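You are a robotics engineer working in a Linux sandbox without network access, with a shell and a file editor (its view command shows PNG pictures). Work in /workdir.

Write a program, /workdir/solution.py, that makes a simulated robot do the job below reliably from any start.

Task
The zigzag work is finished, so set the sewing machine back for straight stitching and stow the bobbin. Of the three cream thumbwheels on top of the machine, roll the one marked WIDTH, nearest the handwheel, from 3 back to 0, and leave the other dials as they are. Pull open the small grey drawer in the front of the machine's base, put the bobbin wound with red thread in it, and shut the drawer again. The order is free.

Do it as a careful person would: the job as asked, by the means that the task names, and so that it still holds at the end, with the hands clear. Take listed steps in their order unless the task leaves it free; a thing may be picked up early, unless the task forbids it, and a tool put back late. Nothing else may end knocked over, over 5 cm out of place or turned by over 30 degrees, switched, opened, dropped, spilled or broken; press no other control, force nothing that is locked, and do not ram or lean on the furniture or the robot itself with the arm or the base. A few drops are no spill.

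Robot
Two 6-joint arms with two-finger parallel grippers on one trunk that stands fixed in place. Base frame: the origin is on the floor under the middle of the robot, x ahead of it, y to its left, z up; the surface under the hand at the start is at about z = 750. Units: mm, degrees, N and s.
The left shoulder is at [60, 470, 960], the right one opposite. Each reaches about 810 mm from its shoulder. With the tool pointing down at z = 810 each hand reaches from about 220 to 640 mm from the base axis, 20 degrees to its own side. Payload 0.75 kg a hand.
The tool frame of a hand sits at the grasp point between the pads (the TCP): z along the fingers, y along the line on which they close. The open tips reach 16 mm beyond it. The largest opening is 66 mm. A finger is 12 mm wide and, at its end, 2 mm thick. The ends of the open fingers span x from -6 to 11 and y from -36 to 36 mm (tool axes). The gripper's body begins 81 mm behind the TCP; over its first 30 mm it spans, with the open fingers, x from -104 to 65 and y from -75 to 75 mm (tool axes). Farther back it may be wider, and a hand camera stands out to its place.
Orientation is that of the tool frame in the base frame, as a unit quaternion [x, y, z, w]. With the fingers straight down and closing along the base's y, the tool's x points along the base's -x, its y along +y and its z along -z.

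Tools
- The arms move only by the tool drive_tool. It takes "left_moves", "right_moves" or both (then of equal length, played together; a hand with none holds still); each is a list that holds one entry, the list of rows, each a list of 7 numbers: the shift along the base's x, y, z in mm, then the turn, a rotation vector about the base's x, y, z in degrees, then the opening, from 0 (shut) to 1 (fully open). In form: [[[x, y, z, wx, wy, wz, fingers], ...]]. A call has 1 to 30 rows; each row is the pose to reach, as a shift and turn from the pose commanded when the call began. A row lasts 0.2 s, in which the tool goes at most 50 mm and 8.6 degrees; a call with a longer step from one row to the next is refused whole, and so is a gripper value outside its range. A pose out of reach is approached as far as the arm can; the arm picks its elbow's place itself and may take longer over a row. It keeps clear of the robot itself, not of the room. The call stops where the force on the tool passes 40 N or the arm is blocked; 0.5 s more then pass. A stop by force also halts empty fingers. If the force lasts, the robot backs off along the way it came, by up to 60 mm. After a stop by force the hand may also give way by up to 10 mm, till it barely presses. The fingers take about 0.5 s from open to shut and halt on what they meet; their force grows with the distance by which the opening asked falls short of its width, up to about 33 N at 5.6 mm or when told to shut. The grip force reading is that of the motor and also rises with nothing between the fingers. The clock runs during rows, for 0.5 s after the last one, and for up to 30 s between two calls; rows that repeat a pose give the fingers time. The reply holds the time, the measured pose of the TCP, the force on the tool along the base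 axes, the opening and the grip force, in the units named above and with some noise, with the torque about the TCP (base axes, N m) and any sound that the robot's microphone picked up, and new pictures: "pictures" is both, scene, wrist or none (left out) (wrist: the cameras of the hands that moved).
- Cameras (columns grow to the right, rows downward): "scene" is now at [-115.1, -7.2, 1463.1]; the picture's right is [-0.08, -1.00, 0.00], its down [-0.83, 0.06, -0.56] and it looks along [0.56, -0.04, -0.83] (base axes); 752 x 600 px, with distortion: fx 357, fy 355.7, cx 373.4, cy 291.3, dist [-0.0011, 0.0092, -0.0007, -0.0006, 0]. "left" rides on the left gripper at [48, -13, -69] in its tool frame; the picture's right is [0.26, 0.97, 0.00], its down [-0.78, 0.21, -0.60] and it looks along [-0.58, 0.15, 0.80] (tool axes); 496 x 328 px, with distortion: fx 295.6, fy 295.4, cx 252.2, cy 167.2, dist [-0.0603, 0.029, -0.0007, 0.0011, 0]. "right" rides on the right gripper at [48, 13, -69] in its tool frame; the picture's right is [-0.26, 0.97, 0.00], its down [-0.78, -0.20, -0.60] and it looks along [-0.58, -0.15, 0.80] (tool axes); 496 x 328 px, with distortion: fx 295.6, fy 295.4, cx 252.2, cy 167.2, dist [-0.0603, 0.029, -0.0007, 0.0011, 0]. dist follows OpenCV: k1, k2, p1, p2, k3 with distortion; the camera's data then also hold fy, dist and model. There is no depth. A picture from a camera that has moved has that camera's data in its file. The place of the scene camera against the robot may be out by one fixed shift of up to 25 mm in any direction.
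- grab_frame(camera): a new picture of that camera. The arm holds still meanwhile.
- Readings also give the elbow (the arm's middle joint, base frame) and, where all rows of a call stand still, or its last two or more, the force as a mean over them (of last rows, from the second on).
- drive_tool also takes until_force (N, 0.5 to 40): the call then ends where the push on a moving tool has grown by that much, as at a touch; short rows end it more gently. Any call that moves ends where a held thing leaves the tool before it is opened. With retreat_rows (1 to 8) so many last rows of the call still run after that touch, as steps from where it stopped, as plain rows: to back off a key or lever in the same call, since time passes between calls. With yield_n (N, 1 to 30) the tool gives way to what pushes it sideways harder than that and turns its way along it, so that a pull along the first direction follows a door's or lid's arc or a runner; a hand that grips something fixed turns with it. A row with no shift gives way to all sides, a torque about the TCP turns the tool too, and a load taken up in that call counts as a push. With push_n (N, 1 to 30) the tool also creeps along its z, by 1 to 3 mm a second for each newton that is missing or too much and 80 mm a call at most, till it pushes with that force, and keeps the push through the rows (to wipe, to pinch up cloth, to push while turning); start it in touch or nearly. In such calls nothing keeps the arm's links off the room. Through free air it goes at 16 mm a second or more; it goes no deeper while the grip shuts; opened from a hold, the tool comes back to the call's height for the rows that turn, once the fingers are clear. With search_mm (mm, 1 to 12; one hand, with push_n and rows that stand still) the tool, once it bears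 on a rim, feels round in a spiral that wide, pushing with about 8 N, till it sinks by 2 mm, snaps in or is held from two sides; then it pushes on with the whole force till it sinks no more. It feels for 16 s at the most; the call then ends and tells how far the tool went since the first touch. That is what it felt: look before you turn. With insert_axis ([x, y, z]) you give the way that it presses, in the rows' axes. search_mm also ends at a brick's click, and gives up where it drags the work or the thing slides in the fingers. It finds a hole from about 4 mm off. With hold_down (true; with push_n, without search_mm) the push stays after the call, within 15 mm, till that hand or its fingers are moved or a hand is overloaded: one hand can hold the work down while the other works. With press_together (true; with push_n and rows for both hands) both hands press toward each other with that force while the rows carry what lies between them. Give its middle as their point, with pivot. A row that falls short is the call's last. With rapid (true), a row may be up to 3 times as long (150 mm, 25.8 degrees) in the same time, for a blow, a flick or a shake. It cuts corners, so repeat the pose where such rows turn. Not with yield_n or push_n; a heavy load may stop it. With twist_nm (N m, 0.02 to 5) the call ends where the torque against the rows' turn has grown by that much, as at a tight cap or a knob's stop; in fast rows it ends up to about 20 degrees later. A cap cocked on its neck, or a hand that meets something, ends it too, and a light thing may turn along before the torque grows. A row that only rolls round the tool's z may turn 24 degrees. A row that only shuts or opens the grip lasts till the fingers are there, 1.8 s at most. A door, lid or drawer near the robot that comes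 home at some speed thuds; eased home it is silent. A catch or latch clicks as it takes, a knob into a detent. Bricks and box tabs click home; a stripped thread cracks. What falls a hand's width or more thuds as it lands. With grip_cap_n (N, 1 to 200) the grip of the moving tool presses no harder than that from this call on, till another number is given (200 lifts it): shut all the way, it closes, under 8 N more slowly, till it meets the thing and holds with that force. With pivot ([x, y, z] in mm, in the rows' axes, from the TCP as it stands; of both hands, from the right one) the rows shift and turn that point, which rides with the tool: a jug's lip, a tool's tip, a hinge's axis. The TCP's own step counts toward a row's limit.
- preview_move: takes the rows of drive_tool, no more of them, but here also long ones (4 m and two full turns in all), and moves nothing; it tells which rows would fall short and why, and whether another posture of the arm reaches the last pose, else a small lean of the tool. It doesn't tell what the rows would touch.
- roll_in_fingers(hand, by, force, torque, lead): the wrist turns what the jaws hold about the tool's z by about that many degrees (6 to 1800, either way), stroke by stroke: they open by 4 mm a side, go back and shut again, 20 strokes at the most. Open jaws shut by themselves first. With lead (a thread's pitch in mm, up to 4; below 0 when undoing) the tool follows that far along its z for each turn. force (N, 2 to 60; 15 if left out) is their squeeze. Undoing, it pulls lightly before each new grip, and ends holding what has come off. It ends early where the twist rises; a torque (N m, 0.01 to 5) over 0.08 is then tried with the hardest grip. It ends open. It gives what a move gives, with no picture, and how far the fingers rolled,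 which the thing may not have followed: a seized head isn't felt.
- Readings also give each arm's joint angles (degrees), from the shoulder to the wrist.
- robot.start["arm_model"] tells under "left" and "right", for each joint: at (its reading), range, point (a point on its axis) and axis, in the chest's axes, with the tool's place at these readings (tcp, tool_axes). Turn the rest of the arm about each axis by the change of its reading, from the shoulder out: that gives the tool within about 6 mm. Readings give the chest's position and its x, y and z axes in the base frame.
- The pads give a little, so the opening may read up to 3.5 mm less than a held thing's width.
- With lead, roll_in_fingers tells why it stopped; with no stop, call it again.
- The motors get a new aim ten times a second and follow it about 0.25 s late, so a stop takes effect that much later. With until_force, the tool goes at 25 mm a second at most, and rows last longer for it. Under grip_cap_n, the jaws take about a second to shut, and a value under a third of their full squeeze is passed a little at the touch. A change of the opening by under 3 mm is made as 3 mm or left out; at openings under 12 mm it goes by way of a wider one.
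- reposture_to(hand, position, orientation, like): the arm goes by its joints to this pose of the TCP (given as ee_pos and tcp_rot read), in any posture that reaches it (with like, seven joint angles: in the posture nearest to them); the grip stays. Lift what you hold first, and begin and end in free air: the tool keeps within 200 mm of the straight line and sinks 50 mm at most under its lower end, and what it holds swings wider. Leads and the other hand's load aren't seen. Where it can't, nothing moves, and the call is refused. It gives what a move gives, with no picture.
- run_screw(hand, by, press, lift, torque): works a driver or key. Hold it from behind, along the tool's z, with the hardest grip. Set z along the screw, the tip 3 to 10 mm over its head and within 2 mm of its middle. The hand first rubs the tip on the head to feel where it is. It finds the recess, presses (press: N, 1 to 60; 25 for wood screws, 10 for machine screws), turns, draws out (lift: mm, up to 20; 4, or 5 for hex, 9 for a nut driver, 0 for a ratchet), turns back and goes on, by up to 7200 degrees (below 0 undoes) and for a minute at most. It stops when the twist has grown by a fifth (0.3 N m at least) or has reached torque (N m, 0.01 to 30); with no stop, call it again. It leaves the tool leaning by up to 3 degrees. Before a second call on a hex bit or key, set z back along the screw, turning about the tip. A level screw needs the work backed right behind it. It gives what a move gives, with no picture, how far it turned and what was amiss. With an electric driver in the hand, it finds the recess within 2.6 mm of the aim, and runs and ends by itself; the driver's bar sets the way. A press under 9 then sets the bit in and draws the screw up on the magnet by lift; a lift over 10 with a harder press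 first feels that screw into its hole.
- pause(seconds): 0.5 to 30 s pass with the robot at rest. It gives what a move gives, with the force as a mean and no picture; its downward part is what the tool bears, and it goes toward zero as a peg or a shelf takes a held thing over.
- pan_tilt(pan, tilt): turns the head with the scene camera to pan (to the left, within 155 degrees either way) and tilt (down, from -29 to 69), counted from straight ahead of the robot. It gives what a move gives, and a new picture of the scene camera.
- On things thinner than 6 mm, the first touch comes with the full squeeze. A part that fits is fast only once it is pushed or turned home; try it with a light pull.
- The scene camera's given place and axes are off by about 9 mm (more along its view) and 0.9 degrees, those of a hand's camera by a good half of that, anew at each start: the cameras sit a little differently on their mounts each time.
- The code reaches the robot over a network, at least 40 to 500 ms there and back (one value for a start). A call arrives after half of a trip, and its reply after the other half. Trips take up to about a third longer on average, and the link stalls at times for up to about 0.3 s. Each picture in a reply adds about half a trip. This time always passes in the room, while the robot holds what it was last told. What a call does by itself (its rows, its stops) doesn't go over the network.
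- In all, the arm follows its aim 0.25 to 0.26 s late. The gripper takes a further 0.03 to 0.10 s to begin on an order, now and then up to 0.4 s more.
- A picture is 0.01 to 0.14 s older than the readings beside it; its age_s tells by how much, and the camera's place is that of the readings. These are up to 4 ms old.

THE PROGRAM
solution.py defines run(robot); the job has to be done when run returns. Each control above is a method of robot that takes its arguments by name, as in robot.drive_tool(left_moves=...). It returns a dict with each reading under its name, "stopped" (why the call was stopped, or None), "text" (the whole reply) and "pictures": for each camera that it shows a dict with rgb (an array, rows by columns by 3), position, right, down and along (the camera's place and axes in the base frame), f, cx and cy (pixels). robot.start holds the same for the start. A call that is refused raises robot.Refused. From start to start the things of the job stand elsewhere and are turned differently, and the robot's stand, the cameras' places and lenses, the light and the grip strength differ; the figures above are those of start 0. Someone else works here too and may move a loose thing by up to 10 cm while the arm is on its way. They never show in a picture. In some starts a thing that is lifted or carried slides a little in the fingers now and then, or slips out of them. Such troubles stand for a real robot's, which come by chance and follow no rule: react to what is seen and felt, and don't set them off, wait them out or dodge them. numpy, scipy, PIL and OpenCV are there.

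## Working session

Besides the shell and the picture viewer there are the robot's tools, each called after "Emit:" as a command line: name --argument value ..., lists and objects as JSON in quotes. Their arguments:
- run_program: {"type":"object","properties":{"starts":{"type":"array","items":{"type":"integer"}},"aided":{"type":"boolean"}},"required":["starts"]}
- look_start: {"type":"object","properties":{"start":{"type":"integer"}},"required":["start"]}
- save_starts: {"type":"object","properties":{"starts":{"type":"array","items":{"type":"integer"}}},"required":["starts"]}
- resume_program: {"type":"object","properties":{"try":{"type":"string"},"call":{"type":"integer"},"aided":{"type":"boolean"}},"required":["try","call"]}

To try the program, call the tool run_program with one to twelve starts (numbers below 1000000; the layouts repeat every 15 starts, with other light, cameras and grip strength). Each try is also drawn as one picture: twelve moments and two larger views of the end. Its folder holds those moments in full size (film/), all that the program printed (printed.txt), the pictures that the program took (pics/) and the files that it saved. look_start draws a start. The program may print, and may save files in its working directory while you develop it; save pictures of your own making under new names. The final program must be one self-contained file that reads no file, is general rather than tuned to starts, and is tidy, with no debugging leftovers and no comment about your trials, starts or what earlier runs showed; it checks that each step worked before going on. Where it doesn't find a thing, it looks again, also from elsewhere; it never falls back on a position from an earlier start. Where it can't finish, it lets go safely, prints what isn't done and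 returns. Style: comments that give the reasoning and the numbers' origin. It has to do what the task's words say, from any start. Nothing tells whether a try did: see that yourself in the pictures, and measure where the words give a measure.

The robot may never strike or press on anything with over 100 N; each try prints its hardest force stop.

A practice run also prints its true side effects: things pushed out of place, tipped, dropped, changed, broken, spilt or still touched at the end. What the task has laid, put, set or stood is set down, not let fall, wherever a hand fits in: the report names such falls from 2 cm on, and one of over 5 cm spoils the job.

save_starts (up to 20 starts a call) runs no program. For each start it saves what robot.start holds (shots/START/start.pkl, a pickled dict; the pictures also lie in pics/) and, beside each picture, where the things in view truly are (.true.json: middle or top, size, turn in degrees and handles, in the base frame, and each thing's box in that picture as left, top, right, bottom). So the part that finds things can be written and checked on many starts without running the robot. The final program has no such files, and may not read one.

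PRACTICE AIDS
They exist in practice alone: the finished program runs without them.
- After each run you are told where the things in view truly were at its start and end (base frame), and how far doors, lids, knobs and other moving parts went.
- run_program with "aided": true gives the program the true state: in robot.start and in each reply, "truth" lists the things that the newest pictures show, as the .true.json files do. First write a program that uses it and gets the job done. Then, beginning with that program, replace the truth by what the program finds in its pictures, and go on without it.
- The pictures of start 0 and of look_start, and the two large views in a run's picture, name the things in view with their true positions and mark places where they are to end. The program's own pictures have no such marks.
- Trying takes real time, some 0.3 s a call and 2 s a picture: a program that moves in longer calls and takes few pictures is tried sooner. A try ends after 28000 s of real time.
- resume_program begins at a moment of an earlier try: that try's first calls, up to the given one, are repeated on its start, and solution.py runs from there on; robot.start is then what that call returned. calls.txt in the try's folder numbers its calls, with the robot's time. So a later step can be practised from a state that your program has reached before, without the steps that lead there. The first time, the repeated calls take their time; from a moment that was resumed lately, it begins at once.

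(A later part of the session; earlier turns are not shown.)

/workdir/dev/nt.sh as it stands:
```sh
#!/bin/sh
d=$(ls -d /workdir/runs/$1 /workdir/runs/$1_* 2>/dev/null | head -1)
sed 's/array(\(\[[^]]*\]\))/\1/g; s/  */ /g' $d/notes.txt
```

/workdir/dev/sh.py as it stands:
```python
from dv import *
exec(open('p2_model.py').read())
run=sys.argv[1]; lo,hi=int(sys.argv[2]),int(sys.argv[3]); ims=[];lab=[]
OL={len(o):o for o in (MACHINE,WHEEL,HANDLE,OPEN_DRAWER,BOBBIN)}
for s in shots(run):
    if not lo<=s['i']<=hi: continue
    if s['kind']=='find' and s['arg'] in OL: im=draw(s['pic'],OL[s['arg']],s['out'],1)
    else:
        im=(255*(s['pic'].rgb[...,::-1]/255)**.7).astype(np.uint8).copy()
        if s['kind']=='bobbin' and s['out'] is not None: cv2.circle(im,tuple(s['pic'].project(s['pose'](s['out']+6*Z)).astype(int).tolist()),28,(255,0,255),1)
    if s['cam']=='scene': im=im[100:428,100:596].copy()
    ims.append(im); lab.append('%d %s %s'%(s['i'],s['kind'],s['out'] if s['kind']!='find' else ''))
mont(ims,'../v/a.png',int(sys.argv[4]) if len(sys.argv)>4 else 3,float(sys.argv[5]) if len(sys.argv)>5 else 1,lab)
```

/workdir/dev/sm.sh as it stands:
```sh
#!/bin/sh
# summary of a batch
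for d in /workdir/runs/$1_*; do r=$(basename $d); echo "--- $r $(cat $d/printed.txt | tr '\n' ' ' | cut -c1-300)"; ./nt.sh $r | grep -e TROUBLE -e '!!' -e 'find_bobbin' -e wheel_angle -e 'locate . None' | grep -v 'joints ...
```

Emit:
run_program --starts '[0,1,4,8,104,107,110]' --aided true

```text
start 0: the program ran to its end; ended at 518 s after 218 calls; force stops 0; side effects: none; picture: runs/019_start0/film.png
truly, at the start (base frame, mm): stitch width dial middle [409.0, -93.0, 1020.0], turned to 43.8 degrees (shut 0.0, open 88.0); accessory drawer middle [416.0, 25.0, 778.0], slid to 0.0 (shut 0.0, open 95.0); bobbin middle [399.0, 322.0, 756.0], turned 144.0 degrees; handwheel middle [454.0, -203.0, 987.0], turned to -0.0 degrees (shut 0.0, open 360.0); sewing pedal middle [399.0, -400.0, 787.0], turned to -0.0 degrees (shut 0.0, open 12.0); winder spindle middle [444.0, -112.0, 1054.0], turned to 0.0 degrees (shut 0.0, open 360.0); thread tension dial middle [408.0, 105.0, 1020.0], turned to 41.1 degrees (shut 0.0, open 110.0); foot control middle [400.0, -400.0, 763.0], turned -90.0 degrees; stitch length dial middle [381.0, -90.0, 984.0], turned to 100.0 degrees (shut 0.0, open 200.0); power switch middle [435.0, -196.0, 855.0], slid to -0.0 (shut 0.0, open 9.0); stitch selector dial middle [381.0, -121.0, 904.0], turned to 60.0 degrees (shut 0.0, open 180.0); felt pen middle [239.0, 650.0, 756.0], turned -90.0 degrees
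truly, at the end (base frame, mm): stitch width dial middle [409.0, -93.0, 1020.0], turned to -0.0 degrees (shut 0.0, open 88.0); accessory drawer middle [416.0, 25.0, 778.0], slid to -0.0 (shut 0.0, open 95.0); handwheel middle [455.0, -203.0, 987.0], turned to 0.0 degrees (shut 0.0, open 360.0); sewing pedal middle [399.0, -400.0, 787.0], turned to -0.0 degrees (shut 0.0, open 12.0); winder spindle middle [444.0, -112.0, 1054.0], turned to 0.0 degrees (shut 0.0, open 360.0); thread tension dial middle [408.0, 105.0, 1020.0], turned to 41.1 degrees (shut 0.0, open 110.0); foot control middle [400.0, -400.0, 763.0], turned -90.0 degrees; stitch length dial middle [381.0, -90.0, 984.0], turned to 100.0 degrees (shut 0.0, open 200.0); power switch middle [436.0, -196.0, 855.0], slid to -0.0 (shut 0.0, open 9.0); stitch selector dial middle [381.0, -121.0, 904.0], turned to 60.0 degrees (shut 0.0, open 180.0); felt pen middle [239.0, 650.0, 756.0], turned -90.0 degrees
truly, parts that move: stitch width dial turns from 0 (shut) to 88 (open) degrees: 43.8 at the start, 0 to 43.8 on the way, -0 at the end; accessory drawer slides from 0 (shut) to 95 (open) mm: 0 at the start, 0 to 90.8 on the way, -0 at the end; handwheel turns from 0 (shut) to 360 (open) degrees: -0 at the start, -0 to -0 on the way, 0 at the end; sewing pedal turns from 0 (shut) to 12 (open) degrees: -0 at the start, -0 to -0 on the way, -0 at the end; winder spindle turns from 0 (shut) to 360 (open) degrees: 0 at the start, 0 to 0 on the way, 0 at the end; thread tension dial turns from 0 (shut) to 110 (open) degrees: 41.1 at the start, 41.1 to 41.1 on the way, 41.1 at the end; stitch length dial turns from 0 (shut) to 200 (open) degrees: 100 at the start, 100 to 100 on the way, 100 at the end; power switch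 slides from 0 (shut) to 9 (open) mm: -0 at the start, -0 to -0 on the way, -0 at the end
Not done: the red bobbin is not in the drawer: the fingers have missed the bobbin

start 1: the program ran to its end; ended at 451 s after 186 calls; force stops 0; side effects: none; picture: runs/019_start1/film.png
truly, at the start (base frame, mm): stitch width dial middle [459.0, -93.0, 1020.0], turned to 43.8 degrees (shut 0.0, open 88.0); accessory drawer middle [466.0, 25.0, 778.0], slid to 0.0 (shut 0.0, open 95.0); bobbin middle [435.0, 315.0, 756.0], turned 24.0 degrees; handwheel middle [504.0, -203.0, 987.0], turned to -0.0 degrees (shut 0.0, open 360.0); sewing pedal middle [449.0, -400.0, 787.0], turned to -0.0 degrees (shut 0.0, open 12.0); winder spindle middle [494.0, -112.0, 1054.0], turned to 0.0 degrees (shut 0.0, open 360.0); thread tension dial middle [458.0, 105.0, 1020.0], turned to 41.1 degrees (shut 0.0, open 110.0); foot control middle [450.0, -400.0, 763.0], turned -90.0 degrees; stitch length dial middle [431.0, -90.0, 984.0], turned to 100.0 degrees (shut 0.0, open 200.0); felt pen middle [289.0, 650.0, 756.0], turned -90.0 degrees; pen cap middle [228.0, 650.0, 757.0], turned -90.0 degrees; stitch selector dial middle [431.0, -121.0, 904.0], turned to 60.0 degrees (shut 0.0, open 180.0)
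truly, at the end (base frame, mm): stitch width dial middle [459.0, -92.0, 1020.0], turned to -0.0 degrees (shut 0.0, open 88.0); accessory drawer middle [466.0, 25.0, 778.0], slid to 0.0 (shut 0.0, open 95.0); handwheel middle [504.0, -202.0, 987.0], turned to 0.0 degrees (shut 0.0, open 360.0); sewing pedal middle [449.0, -400.0, 787.0], turned to -0.0 degrees (shut 0.0, open 12.0); winder spindle middle [494.0, -112.0, 1054.0], turned to -0.0 degrees (shut 0.0, open 360.0); thread tension dial middle [458.0, 105.0, 1020.0], turned to 41.1 degrees (shut 0.0, open 110.0); foot control middle [450.0, -400.0, 763.0], turned -90.0 degrees; stitch length dial middle [431.0, -90.0, 984.0], turned to 100.0 degrees (shut 0.0, open 200.0); felt pen middle [289.0, 650.0, 756.0], turned -90.0 degrees; pen cap middle [228.0, 650.0, 757.0], turned -90.0 degrees
truly, parts that move: stitch width dial turns from 0 (shut) to 88 (open) degrees: 43.8 at the start, 0 to 43.8 on the way, -0 at the end; accessory drawer slides from 0 (shut) to 95 (open) mm: 0 at the start, 0 to 90 on the way, 0 at the end; handwheel turns from 0 (shut) to 360 (open) degrees: -0 at the start, -0 to -0 on the way, 0 at the end; sewing pedal turns from 0 (shut) to 12 (open) degrees: -0 at the start, -0 to -0 on the way, -0 at the end; winder spindle turns from 0 (shut) to 360 (open) degrees: 0 at the start, 0 to 0 on the way, -0 at the end; thread tension dial turns from 0 (shut) to 110 (open) degrees: 41.1 at the start, 41.1 to 41.1 on the way, 41.1 at the end; stitch length dial turns from 0 (shut) to 200 (open) degrees: 100 at the start, 100 to 100 on the way, 100 at the end; stitch selector dial turns from 0 (shut) to 180 (open) degrees: 60 at the start, 60 to 60 on the way, 60 at the end

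start 4: the program ran to its end; ended at 530 s after 229 calls; force stops 0; side effects: none; picture: runs/019_start4/film.png
truly, at the start (base frame, mm): stitch width dial middle [459.0, -93.0, 1020.0], turned to 43.8 degrees (shut 0.0, open 88.0); accessory drawer middle [466.0, 25.0, 778.0], slid to 0.0 (shut 0.0, open 95.0); bobbin middle [455.0, 368.0, 756.0], turned 77.0 degrees; thread take-up lever middle [441.0, 151.0, 1022.0], slid to 0.0 (shut 0.0, open 34.0); thread tension dial middle [458.0, 105.0, 1020.0], turned to 41.1 degrees (shut 0.0, open 110.0); needle position dial middle [458.0, 18.0, 1020.0], turned to 24.0 degrees (shut 0.0, open 48.0); spool cap middle [528.0, -2.0, 1042.0], turned -91.0 degrees; carrying handle middle [541.0, 8.0, 1040.0], turned to -0.0 degrees (shut 0.0, open 90.0); spool pin middle [528.0, -23.0, 1042.0], turned to -0.0 degrees (shut 0.0, open 80.0); stitch length dial middle [431.0, -90.0, 984.0], turned to 100.0 degrees (shut 0.0, open 200.0); thread spool middle [528.0, -34.0, 1041.0], turned -180.0 degrees; winder spindle middle [494.0, -112.0, 1054.0], turned to 0.0 degrees (shut 0.0, open 360.0); handwheel middle [504.0, -203.0, 987.0], turned to -0.0 degrees (shut 0.0, open 360.0); reverse lever middle [432.0, -73.0, 910.0], slid to -0.0 (shut 0.0, open 20.0); sewing pedal middle [449.0, -400.0, 787.0], turned to -0.0 degrees (shut 0.0, open 12.0); sewing machine middle [500.0, 0.0, 902.0], turned -90.0 degrees
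truly, at the end (base frame, mm): stitch width dial middle [459.0, -92.0, 1020.0], turned to -0.0 degrees (shut 0.0, open 88.0); accessory drawer middle [466.0, 26.0, 778.0], slid to 0.0 (shut 0.0, open 95.0); handwheel middle [504.0, -202.0, 987.0], turned to 0.0 degrees (shut 0.0, open 360.0); sewing pedal middle [449.0, -400.0, 787.0], turned to -0.0 degrees (shut 0.0, open 12.0); thread tension dial middle [459.0, 106.0, 1020.0], turned to 41.1 degrees (shut 0.0, open 110.0); winder spindle middle [494.0, -112.0, 1054.0], turned to 0.0 degrees (shut 0.0, open 360.0); foot control middle [450.0, -400.0, 763.0], turned -90.0 degrees; felt pen middle [289.0, 650.0, 756.0], turned -90.0 degrees; stitch length dial middle [431.0, -89.0, 984.0], turned to 100.0 degrees (shut 0.0, open 200.0); pen cap middle [228.0, 650.0, 757.0], turned -90.0 degrees
truly, parts that move: stitch width dial turns from 0 (shut) to 88 (open) degrees: 43.8 at the start, 0 to 43.8 on the way, -0 at the end; accessory drawer slides from 0 (shut) to 95 (open) mm: 0 at the start, 0 to 92 on the way, 0 at the end; thread take-up lever slides from 0 (shut) to 34 (open) mm: 0 at the start, 0 to 0.1 on the way, 0.1 at the end; thread tension dial turns from 0 (shut) to 110 (open) degrees: 41.1 at the start, 41.1 to 41.1 on the way, 41.1 at the end; needle position dial turns from 0 (shut) to 48 (open) degrees: 24 at the start, 24 to 24 on the way, 24 at the end; carrying handle turns from 0 (shut) to 90 (open) degrees: -0 at the start, -0 to -0 on the way, -0 at the end; spool pin turns from 0 (shut) to 80 (open) degrees: -0 at the start, -0 to -0 on the way, -0 at the end; stitch length dial turns from 0 (shut) to 200 (open) degrees: 100 at the start, 100 to 100 on the way, 100 at the end

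start 8: the program ran to its end; ended at 457 s after 203 calls; force stops 0; side effects: bobbin was let fall 2 cm into its place; picture: runs/019_start8/film.png
truly, at the start (base frame, mm): stitch width dial middle [459.0, -193.0, 1020.0], turned to 43.8 degrees (shut 0.0, open 88.0); accessory drawer middle [466.0, -75.0, 778.0], slid to 0.0 (shut 0.0, open 95.0); bobbin middle [453.0, 279.0, 756.0], turned -11.0 degrees; needle position dial middle [458.0, -82.0, 1020.0], turned to 24.0 degrees (shut 0.0, open 48.0); stitch length dial middle [431.0, -190.0, 984.0], turned to 100.0 degrees (shut 0.0, open 200.0); winder spindle middle [494.0, -212.0, 1054.0], turned to 0.0 degrees (shut 0.0, open 360.0); thread tension dial middle [458.0, 5.0, 1020.0], turned to 41.1 degrees (shut 0.0, open 110.0); spool pin middle [528.0, -123.0, 1042.0], turned to -0.0 degrees (shut 0.0, open 80.0); thread spool middle [528.0, -134.0, 1041.0], turned -180.0 degrees; spool cap middle [528.0, -102.0, 1042.0], turned -91.0 degrees; carrying handle middle [541.0, -92.0, 1040.0], turned to -0.0 degrees (shut 0.0, open 90.0); reverse lever middle [432.0, -173.0, 910.0], slid to -0.0 (shut 0.0, open 20.0); stitch selector dial middle [431.0, -221.0, 904.0], turned to 60.0 degrees (shut 0.0, open 180.0); handwheel middle [504.0, -303.0, 987.0], turned to -0.0 degrees (shut 0.0, open 360.0); sewing machine middle [500.0, -100.0, 902.0], turned -90.0 degrees; felt pen middle [289.0, 550.0, 756.0], turned -90.0 degrees
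truly, at the end (base frame, mm): stitch width dial middle [459.0, -193.0, 1020.0], turned to -0.0 degrees (shut 0.0, open 88.0); accessory drawer middle [466.0, -75.0, 778.0], slid to -0.0 (shut 0.0, open 95.0); bobbin middle [489.0, -112.0, 776.0], turned -80.0 degrees; handwheel middle [505.0, -303.0, 987.0], turned to 0.0 degrees (shut 0.0, open 360.0); winder spindle middle [494.0, -212.0, 1054.0], turned to -0.0 degrees (shut 0.0, open 360.0); stitch length dial middle [431.0, -190.0, 984.0], turned to 100.0 degrees (shut 0.0, open 200.0); stitch selector dial middle [431.0, -221.0, 904.0], turned to 60.0 degrees (shut 0.0, open 180.0); sewing pedal middle [449.0, -500.0, 787.0], turned to -0.0 degrees (shut 0.0, open 12.0); reverse lever middle [432.0, -173.0, 910.0], slid to -0.0 (shut 0.0, open 20.0); felt pen middle [289.0, 550.0, 756.0], turned -90.0 degrees; thread spool middle [528.0, -134.0, 1041.0], turned -180.0 degrees; foot control middle [450.0, -500.0, 763.0], turned -90.0 degrees; pen cap middle [228.0, 550.0, 757.0], turned -90.0 degrees; spool pin middle [528.0, -123.0, 1042.0], turned to -0.0 degrees (shut 0.0, open 80.0); needle position dial middle [458.0, -82.0, 1020.0], turned to 24.0 degrees (shut 0.0, open 48.0); spool cap middle [528.0, -103.0, 1042.0], turned -99.0 degrees
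truly, parts that move: stitch width dial turns from 0 (shut) to 88 (open) degrees: 43.8 at the start, 0 to 43.8 on the way, -0 at the end; accessory drawer slides from 0 (shut) to 95 (open) mm: 0 at the start, 0 to 86.4 on the way, -0 at the end; needle position dial turns from 0 (shut) to 48 (open) degrees: 24 at the start, 24 to 24 on the way, 24 at the end; stitch length dial turns from 0 (shut) to 200 (open) degrees: 100 at the start, 100 to 100 on the way, 100 at the end; winder spindle turns from 0 (shut) to 360 (open) degrees: 0 at the start, 0 to 0 on the way, -0 at the end; thread tension dial turns from 0 (shut) to 110 (open) degrees: 41.1 at the start, 41.1 to 41.1 on the way, 41.1 at the end; spool pin turns from 0 (shut) to 80 (open) degrees: -0 at the start, -0 to -0 on the way, -0 at the end; carrying handle turns from 0 (shut) to 90 (open) degrees: -0 at the start, -0 to -0 on the way, -0 at the end

start 104: the program ran to its end; ended at 219 s after 94 calls; force stops 0; side effects: none; picture: runs/019_start104/film.png
truly, at the start (base frame, mm): stitch width dial middle [409.0, -43.0, 1020.0], turned to 43.8 degrees (shut 0.0, open 88.0); accessory drawer middle [416.0, 75.0, 778.0], slid to 0.0 (shut 0.0, open 95.0); bobbin middle [391.0, 367.0, 756.0], turned -128.0 degrees; thread take-up lever middle [391.0, 201.0, 1022.0], slid to 0.0 (shut 0.0, open 34.0); thread tension dial middle [408.0, 155.0, 1020.0], turned to 41.1 degrees (shut 0.0, open 110.0); needle position dial middle [408.0, 68.0, 1020.0], turned to 24.0 degrees (shut 0.0, open 48.0); spool cap middle [478.0, 48.0, 1042.0], turned -91.0 degrees; carrying handle middle [491.0, 58.0, 1040.0], turned to -0.0 degrees (shut 0.0, open 90.0); spool pin middle [478.0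, 27.0, 1042.0], turned to -0.0 degrees (shut 0.0, open 80.0); thread spool middle [478.0, 16.0, 1041.0], turned -180.0 degrees; winder spindle middle [444.0, -62.0, 1054.0], turned to 0.0 degrees (shut 0.0, open 360.0); stitch length dial middle [381.0, -40.0, 984.0], turned to 100.0 degrees (shut 0.0, open 200.0); reverse lever middle [382.0, -23.0, 910.0], slid to -0.0 (shut 0.0, open 20.0); presser foot middle [450.0, 191.0, 855.0], slid to 8.0 (shut 0.0, open 9.0); sewing machine middle [450.0, 50.0, 902.0], turned -90.0 degrees; handwheel middle [454.0, -153.0, 987.0], turned to -0.0 degrees (shut 0.0, open 360.0)
truly, at the end (base frame, mm): stitch width dial middle [409.0, -42.0, 1020.0], turned to -0.0 degrees (shut 0.0, open 88.0); accessory drawer middle [416.0, 75.0, 778.0], slid to 0.0 (shut 0.0, open 95.0); thread tension dial middle [408.0, 155.0, 1020.0], turned to 41.1 degrees (shut 0.0, open 110.0); handwheel middle [454.0, -152.0, 987.0], turned to 0.0 degrees (shut 0.0, open 360.0); sewing pedal middle [399.0, -350.0, 787.0], turned to -0.0 degrees (shut 0.0, open 12.0); foot control middle [400.0, -350.0, 763.0], turned -90.0 degrees; presser foot middle [450.0, 191.0, 855.0], slid to 8.0 (shut 0.0, open 9.0); needle position dial middle [408.0, 68.0, 1020.0], turned to 24.0 degrees (shut 0.0, open 48.0); winder spindle middle [444.0, -62.0, 1054.0], turned to 0.0 degrees (shut 0.0, open 360.0); bobbin cover middle [390.0, 191.0, 822.0], slid to 0.0 (shut 0.0, open 32.0)
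truly, parts that move: stitch width dial turns from 0 (shut) to 88 (open) degrees: 43.8 at the start, 0 to 43.8 on the way, -0 at the end; accessory drawer slides from 0 (shut) to 95 (open) mm: 0 at the start, 0 to 88.8 on the way, 0 at the end; thread take-up lever slides from 0 (shut) to 34 (open) mm: 0 at the start, 0 to 0.1 on the way, 0.1 at the end; thread tension dial turns from 0 (shut) to 110 (open) degrees: 41.1 at the start, 41.1 to 41.1 on the way, 41.1 at the end; needle position dial turns from 0 (shut) to 48 (open) degrees: 24 at the start, 24 to 24 on the way, 24 at the end; carrying handle turns from 0 (shut) to 90 (open) degrees: -0 at the start, -0 to -0 on the way, -0 at the end; spool pin turns from 0 (shut) to 80 (open) degrees: -0 at the start, -0 to -0 on the way, -0 at the end; winder spindle turns from 0 (shut) to 360 (open) degrees: 0 at the start, 0 to 0 on the way, 0 at the end

start 107: the program ran to its end; ended at 197 s after 95 calls; force stops 0; side effects: none; picture: runs/019_start107/film.png
truly, at the start (base frame, mm): stitch width dial middle [459.0, -93.0, 1020.0], turned to 43.8 degrees (shut 0.0, open 88.0); accessory drawer middle [466.0, 25.0, 778.0], slid to 0.0 (shut 0.0, open 95.0); bobbin middle [468.0, 368.0, 756.0], turned -63.0 degrees; handwheel middle [504.0, -203.0, 987.0], turned to -0.0 degrees (shut 0.0, open 360.0); sewing pedal middle [449.0, -400.0, 787.0], turned to -0.0 degrees (shut 0.0, open 12.0); winder spindle middle [494.0, -112.0, 1054.0], turned to 0.0 degrees (shut 0.0, open 360.0); thread tension dial middle [458.0, 105.0, 1020.0], turned to 41.1 degrees (shut 0.0, open 110.0); foot control middle [450.0, -400.0, 763.0], turned -90.0 degrees; stitch length dial middle [431.0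, -90.0, 984.0], turned to 100.0 degrees (shut 0.0, open 200.0); felt pen middle [289.0, 650.0, 756.0], turned -90.0 degrees; pen cap middle [228.0, 650.0, 757.0], turned -90.0 degrees; power switch middle [485.0, -196.0, 855.0], slid to -0.0 (shut 0.0, open 9.0)
truly, at the end (base frame, mm): stitch width dial middle [459.0, -93.0, 1020.0], turned to 0.1 degrees (shut 0.0, open 88.0); accessory drawer middle [466.0, 25.0, 778.0], slid to -0.0 (shut 0.0, open 95.0); handwheel middle [505.0, -203.0, 987.0], turned to 0.0 degrees (shut 0.0, open 360.0); sewing pedal middle [449.0, -400.0, 787.0], turned to -0.0 degrees (shut 0.0, open 12.0); winder spindle middle [494.0, -113.0, 1054.0], turned to 0.0 degrees (shut 0.0, open 360.0); thread tension dial middle [458.0, 105.0, 1020.0], turned to 41.1 degrees (shut 0.0, open 110.0); foot control middle [450.0, -400.0, 763.0], turned -90.0 degrees; stitch length dial middle [431.0, -90.0, 984.0], turned to 100.0 degrees (shut 0.0, open 200.0); felt pen middle [289.0, 650.0, 756.0], turned -90.0 degrees; pen cap middle [228.0, 650.0, 757.0], turned -90.0 degrees
truly, parts that move: stitch width dial turns from 0 (shut) to 88 (open) degrees: 43.8 at the start, 0 to 43.8 on the way, 0.1 at the end; accessory drawer slides from 0 (shut) to 95 (open) mm: 0 at the start, 0 to 88.9 on the way, -0 at the end; handwheel turns from 0 (shut) to 360 (open) degrees: -0 at the start, -0 to -0 on the way, 0 at the end; sewing pedal turns from 0 (shut) to 12 (open) degrees: -0 at the start, -0 to -0 on the way, -0 at the end; winder spindle turns from 0 (shut) to 360 (open) degrees: 0 at the start, 0 to 0 on the way, 0 at the end; thread tension dial turns from 0 (shut) to 110 (open) degrees: 41.1 at the start, 41.1 to 41.1 on the way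, 41.1 at the end; stitch length dial turns from 0 (shut) to 200 (open) degrees: 100 at the start, 100 to 100 on the way, 100 at the end; power switch slides from 0 (shut) to 9 (open) mm: -0 at the start, -0 to -0 on the way, -0 at the end

start 110: the program ran to its end; ended at 237 s after 96 calls; force stops 0; side effects: none; picture: runs/019_start110/film.png
truly, at the start (base frame, mm): stitch width dial middle [459.0, -93.0, 1020.0], turned to 43.8 degrees (shut 0.0, open 88.0); accessory drawer middle [466.0, 25.0, 778.0], slid to 0.0 (shut 0.0, open 95.0); bobbin middle [469.0, 392.0, 756.0], turned 59.0 degrees; handwheel middle [504.0, -203.0, 987.0], turned to -0.0 degrees (shut 0.0, open 360.0); sewing pedal middle [449.0, -400.0, 787.0], turned to -0.0 degrees (shut 0.0, open 12.0); winder spindle middle [494.0, -112.0, 1054.0], turned to 0.0 degrees (shut 0.0, open 360.0); thread tension dial middle [458.0, 105.0, 1020.0], turned to 41.1 degrees (shut 0.0, open 110.0); foot control middle [450.0, -400.0, 763.0], turned -90.0 degrees; stitch length dial middle [431.0, -90.0, 984.0], turned to 100.0 degrees (shut 0.0, open 200.0); felt pen middle [289.0, 650.0, 756.0], turned -90.0 degrees; pen cap middle [228.0, 650.0, 757.0], turned -90.0 degrees; stitch selector dial middle [431.0, -121.0, 904.0], turned to 60.0 degrees (shut 0.0, open 180.0)
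truly, at the end (base frame, mm): stitch width dial middle [459.0, -93.0, 1020.0], turned to -0.0 degrees (shut 0.0, open 88.0); accessory drawer middle [466.0, 25.0, 778.0], slid to 0.0 (shut 0.0, open 95.0); handwheel middle [505.0, -203.0, 987.0], turned to 0.0 degrees (shut 0.0, open 360.0); sewing pedal middle [449.0, -400.0, 787.0], turned to -0.0 degrees (shut 0.0, open 12.0); winder spindle middle [494.0, -112.0, 1054.0], turned to 0.0 degrees (shut 0.0, open 360.0); thread tension dial middle [458.0, 105.0, 1020.0], turned to 41.1 degrees (shut 0.0, open 110.0); foot control middle [450.0, -400.0, 763.0], turned -90.0 degrees; stitch length dial middle [431.0, -90.0, 984.0], turned to 100.0 degrees (shut 0.0, open 200.0); felt pen middle [289.0, 650.0, 756.0], turned -90.0 degrees; power switch middle [486.0, -196.0, 855.0], slid to -0.0 (shut 0.0, open 9.0); pen cap middle [228.0, 650.0, 757.0], turned -90.0 degrees; stitch selector dial middle [431.0, -121.0, 904.0], turned to 60.0 degrees (shut 0.0, open 180.0)
truly, parts that move: stitch width dial turns from 0 (shut) to 88 (open) degrees: 43.8 at the start, 0 to 43.8 on the way, -0 at the end; accessory drawer slides from 0 (shut) to 95 (open) mm: 0 at the start, 0 to 88.8 on the way, 0 at the end; handwheel turns from 0 (shut) to 360 (open) degrees: -0 at the start, -0 to -0 on the way, 0 at the end; sewing pedal turns from 0 (shut) to 12 (open) degrees: -0 at the start, -0 to -0 on the way, -0 at the end; winder spindle turns from 0 (shut) to 360 (open) degrees: 0 at the start, 0 to 0 on the way, 0 at the end; thread tension dial turns from 0 (shut) to 110 (open) degrees: 41.1 at the start, 41.1 to 41.1 on the way, 41.1 at the end; stitch length dial turns from 0 (shut) to 200 (open) degrees: 100 at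 the start, 100 to 100 on the way, 100 at the end; stitch selector dial turns from 0 (shut) to 180 (open) degrees: 60 at the start, 60 to 60 on the way, 60 at the end
```

```bash
cd /workdir/dev && ./sm.sh 019 | grep -v wheel_angle | cut -c1-140 | sed 's/dial=[-0-9.]* //; s/np.float64//' ; ./nt.sh 019_start0 | grep -v -e " reach " -e "  find " | awk '/FAULT move/{n++} n==1' | cut -c1-190 | sed -n '20,62p'
```

```text
--- 019_start0 Not done: the red bobbin is not in the drawer: the fingers have missed the bobbin 
 20 find_bobbin [-49.7 322.8 0. ] head score 0.36 awer=0.0 bob=[399.0, 322.0, 756.0] t0
 46 find_bobbin [-48.6 319.6 0. ] hand True) score 0.29 awer=90.8 bob=[399.0, 322.0, 756.0] t0
 63 stow_bobbin TROUBLE injected
 69 find_bobbin [-40.4 215.4 0. ] head score 0.29 awer=90.8 bob=[411.0, 213.0, 756.0] t0
 99 grip_bobbin TROUBLE the fingers have missed the bobbin
 99 fetch_out TROUBLE the fingers have missed the bobbin
 99 stow_bobbin TROUBLE the fingers have missed the bobbin
105 find_bobbin [-40.8 214.6 0. ] head score 0.27 awer=-0.0 bob=[411.0, 213.0, 756.0] t0
117 grip_bobbin TROUBLE the fingers have missed the bobbin
117 fetch_out TROUBLE the fingers have missed the bobbin
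117 stow_bobbin TROUBLE the fingers have missed the bobbin
123 find_bobbin [-39.7 214.7 0. ] head score 0.26 awer=-0.0 bob=[411.0, 213.0, 756.0] t0
135 grip_bobbin TROUBLE the fingers have missed the bobbin
135 fetch_out TROUBLE the fingers have missed the bobbin
135 stow_bobbin TROUBLE the fingers have missed the bobbin
141 find_bobbin [-42.2 212.8 0. ] head score 0.22 awer=-0.0 bob=[409.0, 210.0, 756.0] t0
153 grip_bobbin TROUBLE the fingers have missed the bobbin
153 fetch_out TROUBLE the fingers have missed the bobbin
153 stow_bobbin TROUBLE the fingers have missed the bobbin
159 find_bobbin [-40.6 211.9 0. ] head score 0.20 awer=-0.0 bob=[410.0, 210.0, 756.0] t0
172 grip_bobbin TROUBLE the fingers have missed the bobbin
172 fetch_out TROUBLE the fingers have missed the bobbin
172 stow_bobbin TROUBLE the fingers have missed the bobbin
178 find_bobbin None head score 0.09 awer=0.0 bob=[408.0, 207.0, 756.0] t0
179 find_bobbin [-42.8 210. 0. ] head score 0.13 awer=0.0 bob=[408.0, 207.0, 756.0] t0
191 grip_bobbin TROUBLE the fingers have missed the bobbin
191 fetch_out TROUBLE the fingers have missed the bobbin
191 stow_bobbin TROUBLE the fingers have missed the bobbin
--- 019_start1 
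 21 find_bobbin [-60.7 315.2 0. ] head score 0.20 awer=0.0 bob=[435.0, 315.0, 756.0] t0
 45 find_bobbin [-56.7 308.2 0. ] hand True) score 0.35 awer=90.0 bob=[435.0, 315.0, 756.0] t0
 62 stow_bobbin TROUBLE injected
 70 find_bobbin None drawer score 0.00 awer=90.0 bob=[336.0, 144.0, 756.0] t0
 73 find_bobbin [-164.8 146.5 0. ] head score 0.14 awer=90.0 bob=[336.0, 144.0, 756.0] t0
 80 find_bobbin [-161.7 144.6 0. ] hand True) score 0.43 awer=90.0 bob=[336.0, 144.0, 756.0] t0
 95 stow_bobbin TROUBLE injected
104 find_bobbin None drawer score 0.00 
107 find_bobbin [-155.8 125.6 0. ] head score 0.13 
114 find_bobbin [-153.8 124.6 0. ] hand True) score 0.46 
137 find_bobbin [62.6 9.2 0. ] drawer score 1.06 awer=90.0 bob=[388.0, 22.0, 776.0] t180
161 finish TROUBLE the machine has shifted, so the drawer may be ajar
--- 019_start104 
 24 find_bobbin [-58.9 318. 0. ] head score 0.29 awer=0.0 bob=[391.0, 367.0, 756.0] t0
 48 find_bobbin [-54.5 316.1 0. ] hand True) score 0.34 awer=88.8 bob=[391.0, 367.0, 756.0] t0
 72 find_bobbin [61.9 0. 0. ] drawer score 0.89 awer=88.8 bob=[334.0, 67.0, 776.0] t0
--- 019_start107 
 23 find_bobbin [-28.3 367.2 0. ] head score 0.42 awer=0.0 bob=[468.0, 368.0, 756.0] t0
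 46 find_bobbin [-31.8 357.7 0. ] hand True) score 0.37 awer=88.9 bob=[468.0, 368.0, 756.0] t0
 72 find_bobbin [62.2 4.5 0. ] drawer score 0.94 awer=88.9 bob=[387.0, 22.0, 776.0] t0
--- 019_start110 
 23 find_bobbin [-30.5 392. 0. ] head score 0.30 awer=0.0 bob=[469.0, 392.0, 756.0] t0
 47 find_bobbin [-33.8 390.8 0. ] hand True) score 0.38 awer=88.8 bob=[469.0, 392.0, 756.0] t0
 72 find_bobbin [62.7 6.8 0. ] drawer score 1.03 awer=88.8 bob=[388.0, 19.0, 776.0] t0
--- 019_start4 
 22 find_bobbin [-42.2 368.3 0. ] head score 0.34 awer=0.0 bob=[455.0, 368.0, 756.0] t0
 49 find_bobbin None hand True) score 0.01 awer=90.2 bob=[455.0, 368.0, 756.0] t0
 49 pick TROUBLE the bobbin is no longer where it was seen
 49 stow_bobbin TROUBLE the bobbin is no longer where it was seen
 83 find_bobbin [-44.2 368.2 0. ] head score 0.34 awer=-0.0 bob=[455.0, 368.0, 756.0] t0
106 find_bobbin [-42.2 360.2 0. ] hand True) score 0.40 awer=90.0 bob=[455.0, 368.0, 756.0] t0
122 stow_bobbin TROUBLE injected
131 find_bobbin None drawer score 0.00 awer=90.0 bob=[334.0, 138.0, 756.0] t0
160 find_bobbin [-166. 139.2 0. ] head score 0.17 awer=-0.0 bob=[334.0, 138.0, 756.0] t0
184 find_bobbin [-168.5 140.4 0. ] hand True) score 0.46 awer=92.0 bob=[334.0, 138.0, 756.0] t0
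206 find_bobbin [64.9 3.7 0. ] drawer score 1.06 awer=92.0 bob=[388.0, 19.0, 776.0] t0
--- 019_start8 
 21 find_bobbin [-45.6 380.6 0. ] head score 0.26 awer=0.0 bob=[453.0, 279.0, 756.0] t0
 51 find_bobbin [-40.6 380.1 0. ] hand True) score 0.28 awer=86.4 bob=[453.0, 279.0, 756.0] t0
 68 stow_bobbin TROUBLE injected
 77 find_bobbin None drawer score 0.00 awer=86.4 bob=[344.0, -4.0, 760.0] t90
 80 find_bobbin None head score 0.03 awer=86.4 bob=[344.0, -4.0, 760.0] t90
 80 find_bobbin [-156.1 98.7 0. ] ((-60, (100.30278299304788)), (180, 200), False) score 0.69 awer=86.4 bob=[344.0, -4.0
107 find_bobbin [ 3.7 -2.9 0. ] ((0, 0), (20, 20), False) score 1.21 awer=-0.0 bob=[344.0, -4.0, 760.0] t90
109 find_bobbin [-0.4 -0.5 0. ] ((0, 0), (20, 20), False) score 1.22 awer=-0.0 bob=[344.0, -4.0, 760.0] t90
111 find_bobbin [-1. -0.7 0. ] ((0, 0), (20, 20), False) score 1.22 awer=-0.0 bob=[344.0, -4.0, 760.0] t90
125 find_bobbin None head score 0.04 awer=-0.0 bob=[340.0, 124.0, 760.0] t90
125 find_bobbin [-156.8 229.1 0. ] ((-60, (221.32185365718777)), (180, 200), False) score 0.79 awer=-0.0 bob=[340.0, 124
155 find_bobbin [-161.1 225.1 0. ] hand False) score 0.88 awer=85.4 bob=[340.0, 124.0, 760.0] t90
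158 find_bobbin [3.8 0.7 0. ] ((0, 0), (20, 20), False) score 1.10 awer=85.4 bob=[340.0, 124.0, 760.0] t90
160 find_bobbin [-0.8 -2.9 0. ] ((0, 0), (20, 20), False) score 1.08 awer=85.4 bob=[340.0, 124.0, 760.0] t90
162 find_bobbin [ 0. -2.4 0. ] ((0, 0), (20, 20), False) score 1.12 awer=85.4 bob=[340.0, 124.0, 760.0] t90
168 stow_bobbin TROUBLE injected
180 find_bobbin [ 78. -39.2 0. ] drawer score 0.90 awer=85.4 bob=[403.0, -112.0, 776.0] t0
 67 == clear_hands None pulled 90.2 t 150.6
 68 find 199 (150, 300, 0) agree 0.95 n 199
 68 == find_machine False pulled 90.2 t 151.9
 68 == clear_hands None pulled 90.2 t 151.9
 69 find 199 (150, 300, 0) agree 0.95 n 199
 69 find_bobbin [-40.4 215.4 0. ] ((-20, 50), (220, 600)) score 0.29 dial=0.0 awer=90.8 bob=[411.0, 213.0, 756.0] t0
 69 == clear_hands None pulled 90.2 t 154.0
 69 == spot_bobbin ([-40.4, 215.4, 0. ], True) pulled 90.2 t 154.0
 69 == pick_axes [-40.4 215.4 0. ] {} 49 -20 room -17
 69 == clear_hands None pulled 90.2 t 154.0
 70 shift l [ -70. -282.1 -145.9] miss [ 0.8 3.2 -1.5] tip [238.3 194. 992.3] F [-4.4, 9.9, -3.8] q4 [108.4, -26.1] 
 70 == gate None pulled 90.2 t 159.4
 70 == start_work None pulled 90.2 t 159.4
 71 gap (66.0,) 65.9 0.1
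 72 shift l [ -12. -165.6 -160.9] miss [-0.9 3.2 -3.2] tip [233.4 26.9 831.3] F [-2.3, 16.4, 2.6] q4 [93.6, -86.8] 
 73 find 88 20 agree 1.00 n 88
 73 locate l ([259.5, 25.7, 790.2], [-0.1, 1.7, 0.4], 'tip', [-26.1, 1.1, 41.2], 'skew', [-0.8, 0.9, 2.8]) dial=0.0 awer=90.8 bob=[411.0, 213.0, 756.0] t0
 74 shift l [ 14.1 -0.9 -25.8] miss [-0.8 -0.8 0.1] tip [244.6 24.7 804.3] F [-6.0, 16.4, 3.5] q4 [90.8, -97.0] 
 75 find 88 8 agree 1.00 n 88
 75 locate l ([258.9, 25.1, 789.7], [-0.6, -0.5, -0.5], 'tip', [-13.9, -0.4, 14.5], 'skew', [-1. , 0.8, 3.3]) dial=0.0 awer=90.8 bob=[411.0, 213.0, 756.0] t0
 76 shift l [ -0.1 0.4 -27.5] miss [ 1.1 -1.8 3.2] tip [246.1 23. 780. ] F [1.5, -5.0, 4.8] q4 [91.5, -95.2] 
 77 shift l [-1.2 2. -3.3] miss [ 0.7 -0.6 -0.5] tip [245.6 24.4 776.2] F [2.2, -4.9, 5.6] q4 [91.9, -94.7] 
 78 find 88 8 agree 1.00 n 88
 78 locate l ([259.4, 24.4, 789.9], [ 0.4, -0.7, 0.2], 'tip', [-14.4, 0.5, -14.3], 'skew', [-1.1, 0.8, 3.5]) dial=0.0 awer=90.8 bob=[411.0, 213.0, 756.0] t0
 78 == face_handle pulled 90.5 t 174.4
 79 gap (0,) 0.0 25.6
 80 shift l [ 7.1 -1.2 2.2] miss [-0.6 0.7 -0.5] tip [250.8 25. 776.3] F [-2.5, 9.7, 2.8] q4 [91.3, -96.3] 
 81 shift l [78.5 0.9 0. ] miss [ 0. -0.2 -1.1] tip [329.3 25.8 775.3] F [-10.4, 19.6, 2.7] q4 [83.1, -106.4] push
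 81 == slide_drawer None pulled 12.0 t 183.4
 82 shift l [9.5 0.1 0. ] miss [-1.2 -0. -0.2] tip [337.5 25.8 775. ] F [-11.1, 16.3, 2.3] q4 [82.0, -107.6] 
 83 shift l [9.5 0.1 0. ] miss [-2.9 -0.1 0. ] tip [344. 25.8 775. ] F [-14.4, 18.2, 3.7] q4 [80.8, -108.9] 
 83 shift l [19. 0.2 0. ] miss [-4.1 -0.1 -0.2] tip [344. 25.8 775. ] F [-14.4, 18.2, 3.7] q4 [80.8, -108.9] push
 83 == slide_drawer None pulled -2.8 t 194.1
 84 shift l [-14. -0.2 -0. ] miss [ 5.5 1.7 -2.3] tip [335.6 27.5 772.7] F [9.5, -18.3, -5.7] q4 [82.1, -107.4] 
 85 gap (66.0,) 65.9 0.2
 86 shift l [ 3.8 -2.3 30.8] miss [-0.4 0.8 -2.6] tip [338.3 25.7 801.2] F [-2.8, 3.8, -8.5] q4 [80.3, -109.1] 
 87 find 88 12 agree 1.00 n 88
 87 locate l ([349.4, 25.6, 789.4], [-3.2, 0.6, -0.4], 'tip', [-11.1, -0.1, 12.2], 'skew', [-1.3, 0.8, 3.7]) dial=-0.0 awer=-0.0 bob=[411.0, 213.0, 756.0] t0
 87 == leave_handle None pulled 0.4 t 201.3
 87 == shut_drawer None pulled 0.4 t 201.3
 87 == pick_axes [-40.4 215.4 0. ] {'cramped': True} 89 -40 room 14
 87 == start_work None pulled 0.4 t 201.3
 88 shift l [-63.6 -0.7 77.2] miss [ 2.7 -2.9 3.9] tip [277.6 21.6 882.8] F [6.7, -16.1, -2.8] q4 [82.7, -105.4] 
```

```bash
cd /workdir/dev && ./nt.sh 019_start0 | grep -v -e " reach " | awk '$1>=89 && $1<=100' | cut -c1-200; python3 sh.py 019_start0 92 99 3 1
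```

```text
 89 shift l [ 3. 234. -3.3] miss [-0.7 -0.6 10.2] tip [271.7 248.2 888.9] F [10.7, -6.1, -3.4] q4 [141.1, -108.8] 
 90 shift l [ 136. 2. -101.8] miss [-2.9 0. -4.2] tip [404.7 250.2 782.9] F [-12.5, 2.5, 5.4] q4 [117.8, -127.0] 
 90 == come_over None pulled 0.4 t 211.9
 91 gap (44,) 43.6 0.1
 92 shift l [ 2.6 -2.8 5.4] miss [-0.1 1. -1.7] tip [407.5 248.7 786.3] F [-3.5, 1.0, -9.1] q4 [116.7, -124.6] 
 93 find 40 20 agree 0.75 n 40
 93 locate l ([408.9, 218.2, 754.4], [1.8, 0.1, 5.6], 'tip', [-0.7, 30.3, 32.2], 'skew', [-1.3, 0.8, 3.7]) dial=-0.0 awer=-0.0 bob=[411.0, 213.0, 756.0] t0
 94 shift l [ 1.3 -17.5 -12.9] miss [-2.8 -0.6 1.4] tip [406.4 230.3 775.2] F [-11.6, 5.1, 6.7] q4 [115.8, -125.8] 
 95 find 40 20 agree 0.68 n 40
 95 locate l ([408.1, 225.7, 757.4], [-0.8, 7.6, 3. ], 'tip', [-1.3, 4.4, 17.9], 'skew', [-1.3, 0.8, 3.7]) dial=-0.0 awer=-0.0 bob=[411.0, 213.0, 756.0] t0
 96 shift l [ 1.4 -1.1 -10. ] miss [ 0.4 -0.1 0. ] tip [408.6 228.9 765.3] F [-10.6, 3.2, 5.9] q4 [115.2, -127.4] 
 97 find 40 20 agree 0.75 n 40
 97 locate l ([408.2, 226. , 756.1], [ 0.1, 0.3, -1.3], 'tip', [0.8, 2.7, 9.3], 'skew', [-1.2, 0.8, 3.7]) dial=-0.0 awer=-0.0 bob=[411.0, 213.0, 756.0] t0
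 98 shift l [-0.8 -2.8 -5.3] miss [ 0.2 -0.1 0.3] tip [408.4 225.9 760.4] F [-7.6, 3.2, 7.4] q4 [115.0, -128.3] 
 99 gap (0, 15) 0.0 0.0
 99 grip_bobbin TROUBLE the fingers have missed the bobbin
 99 fetch_out TROUBLE the fingers have missed the bobbin
 99 stow_bobbin TROUBLE the fingers have missed the bobbin
 99 == let_go None pulled 0.4 t 228.2
100 shift l [ 0.3 31.6 38.8] miss [ 1.8 -0.8 -0.5] tip [410.5 256.7 797.8] F [12.2, -4.2, -8.5] q4 [116.7, -124.1] 
```

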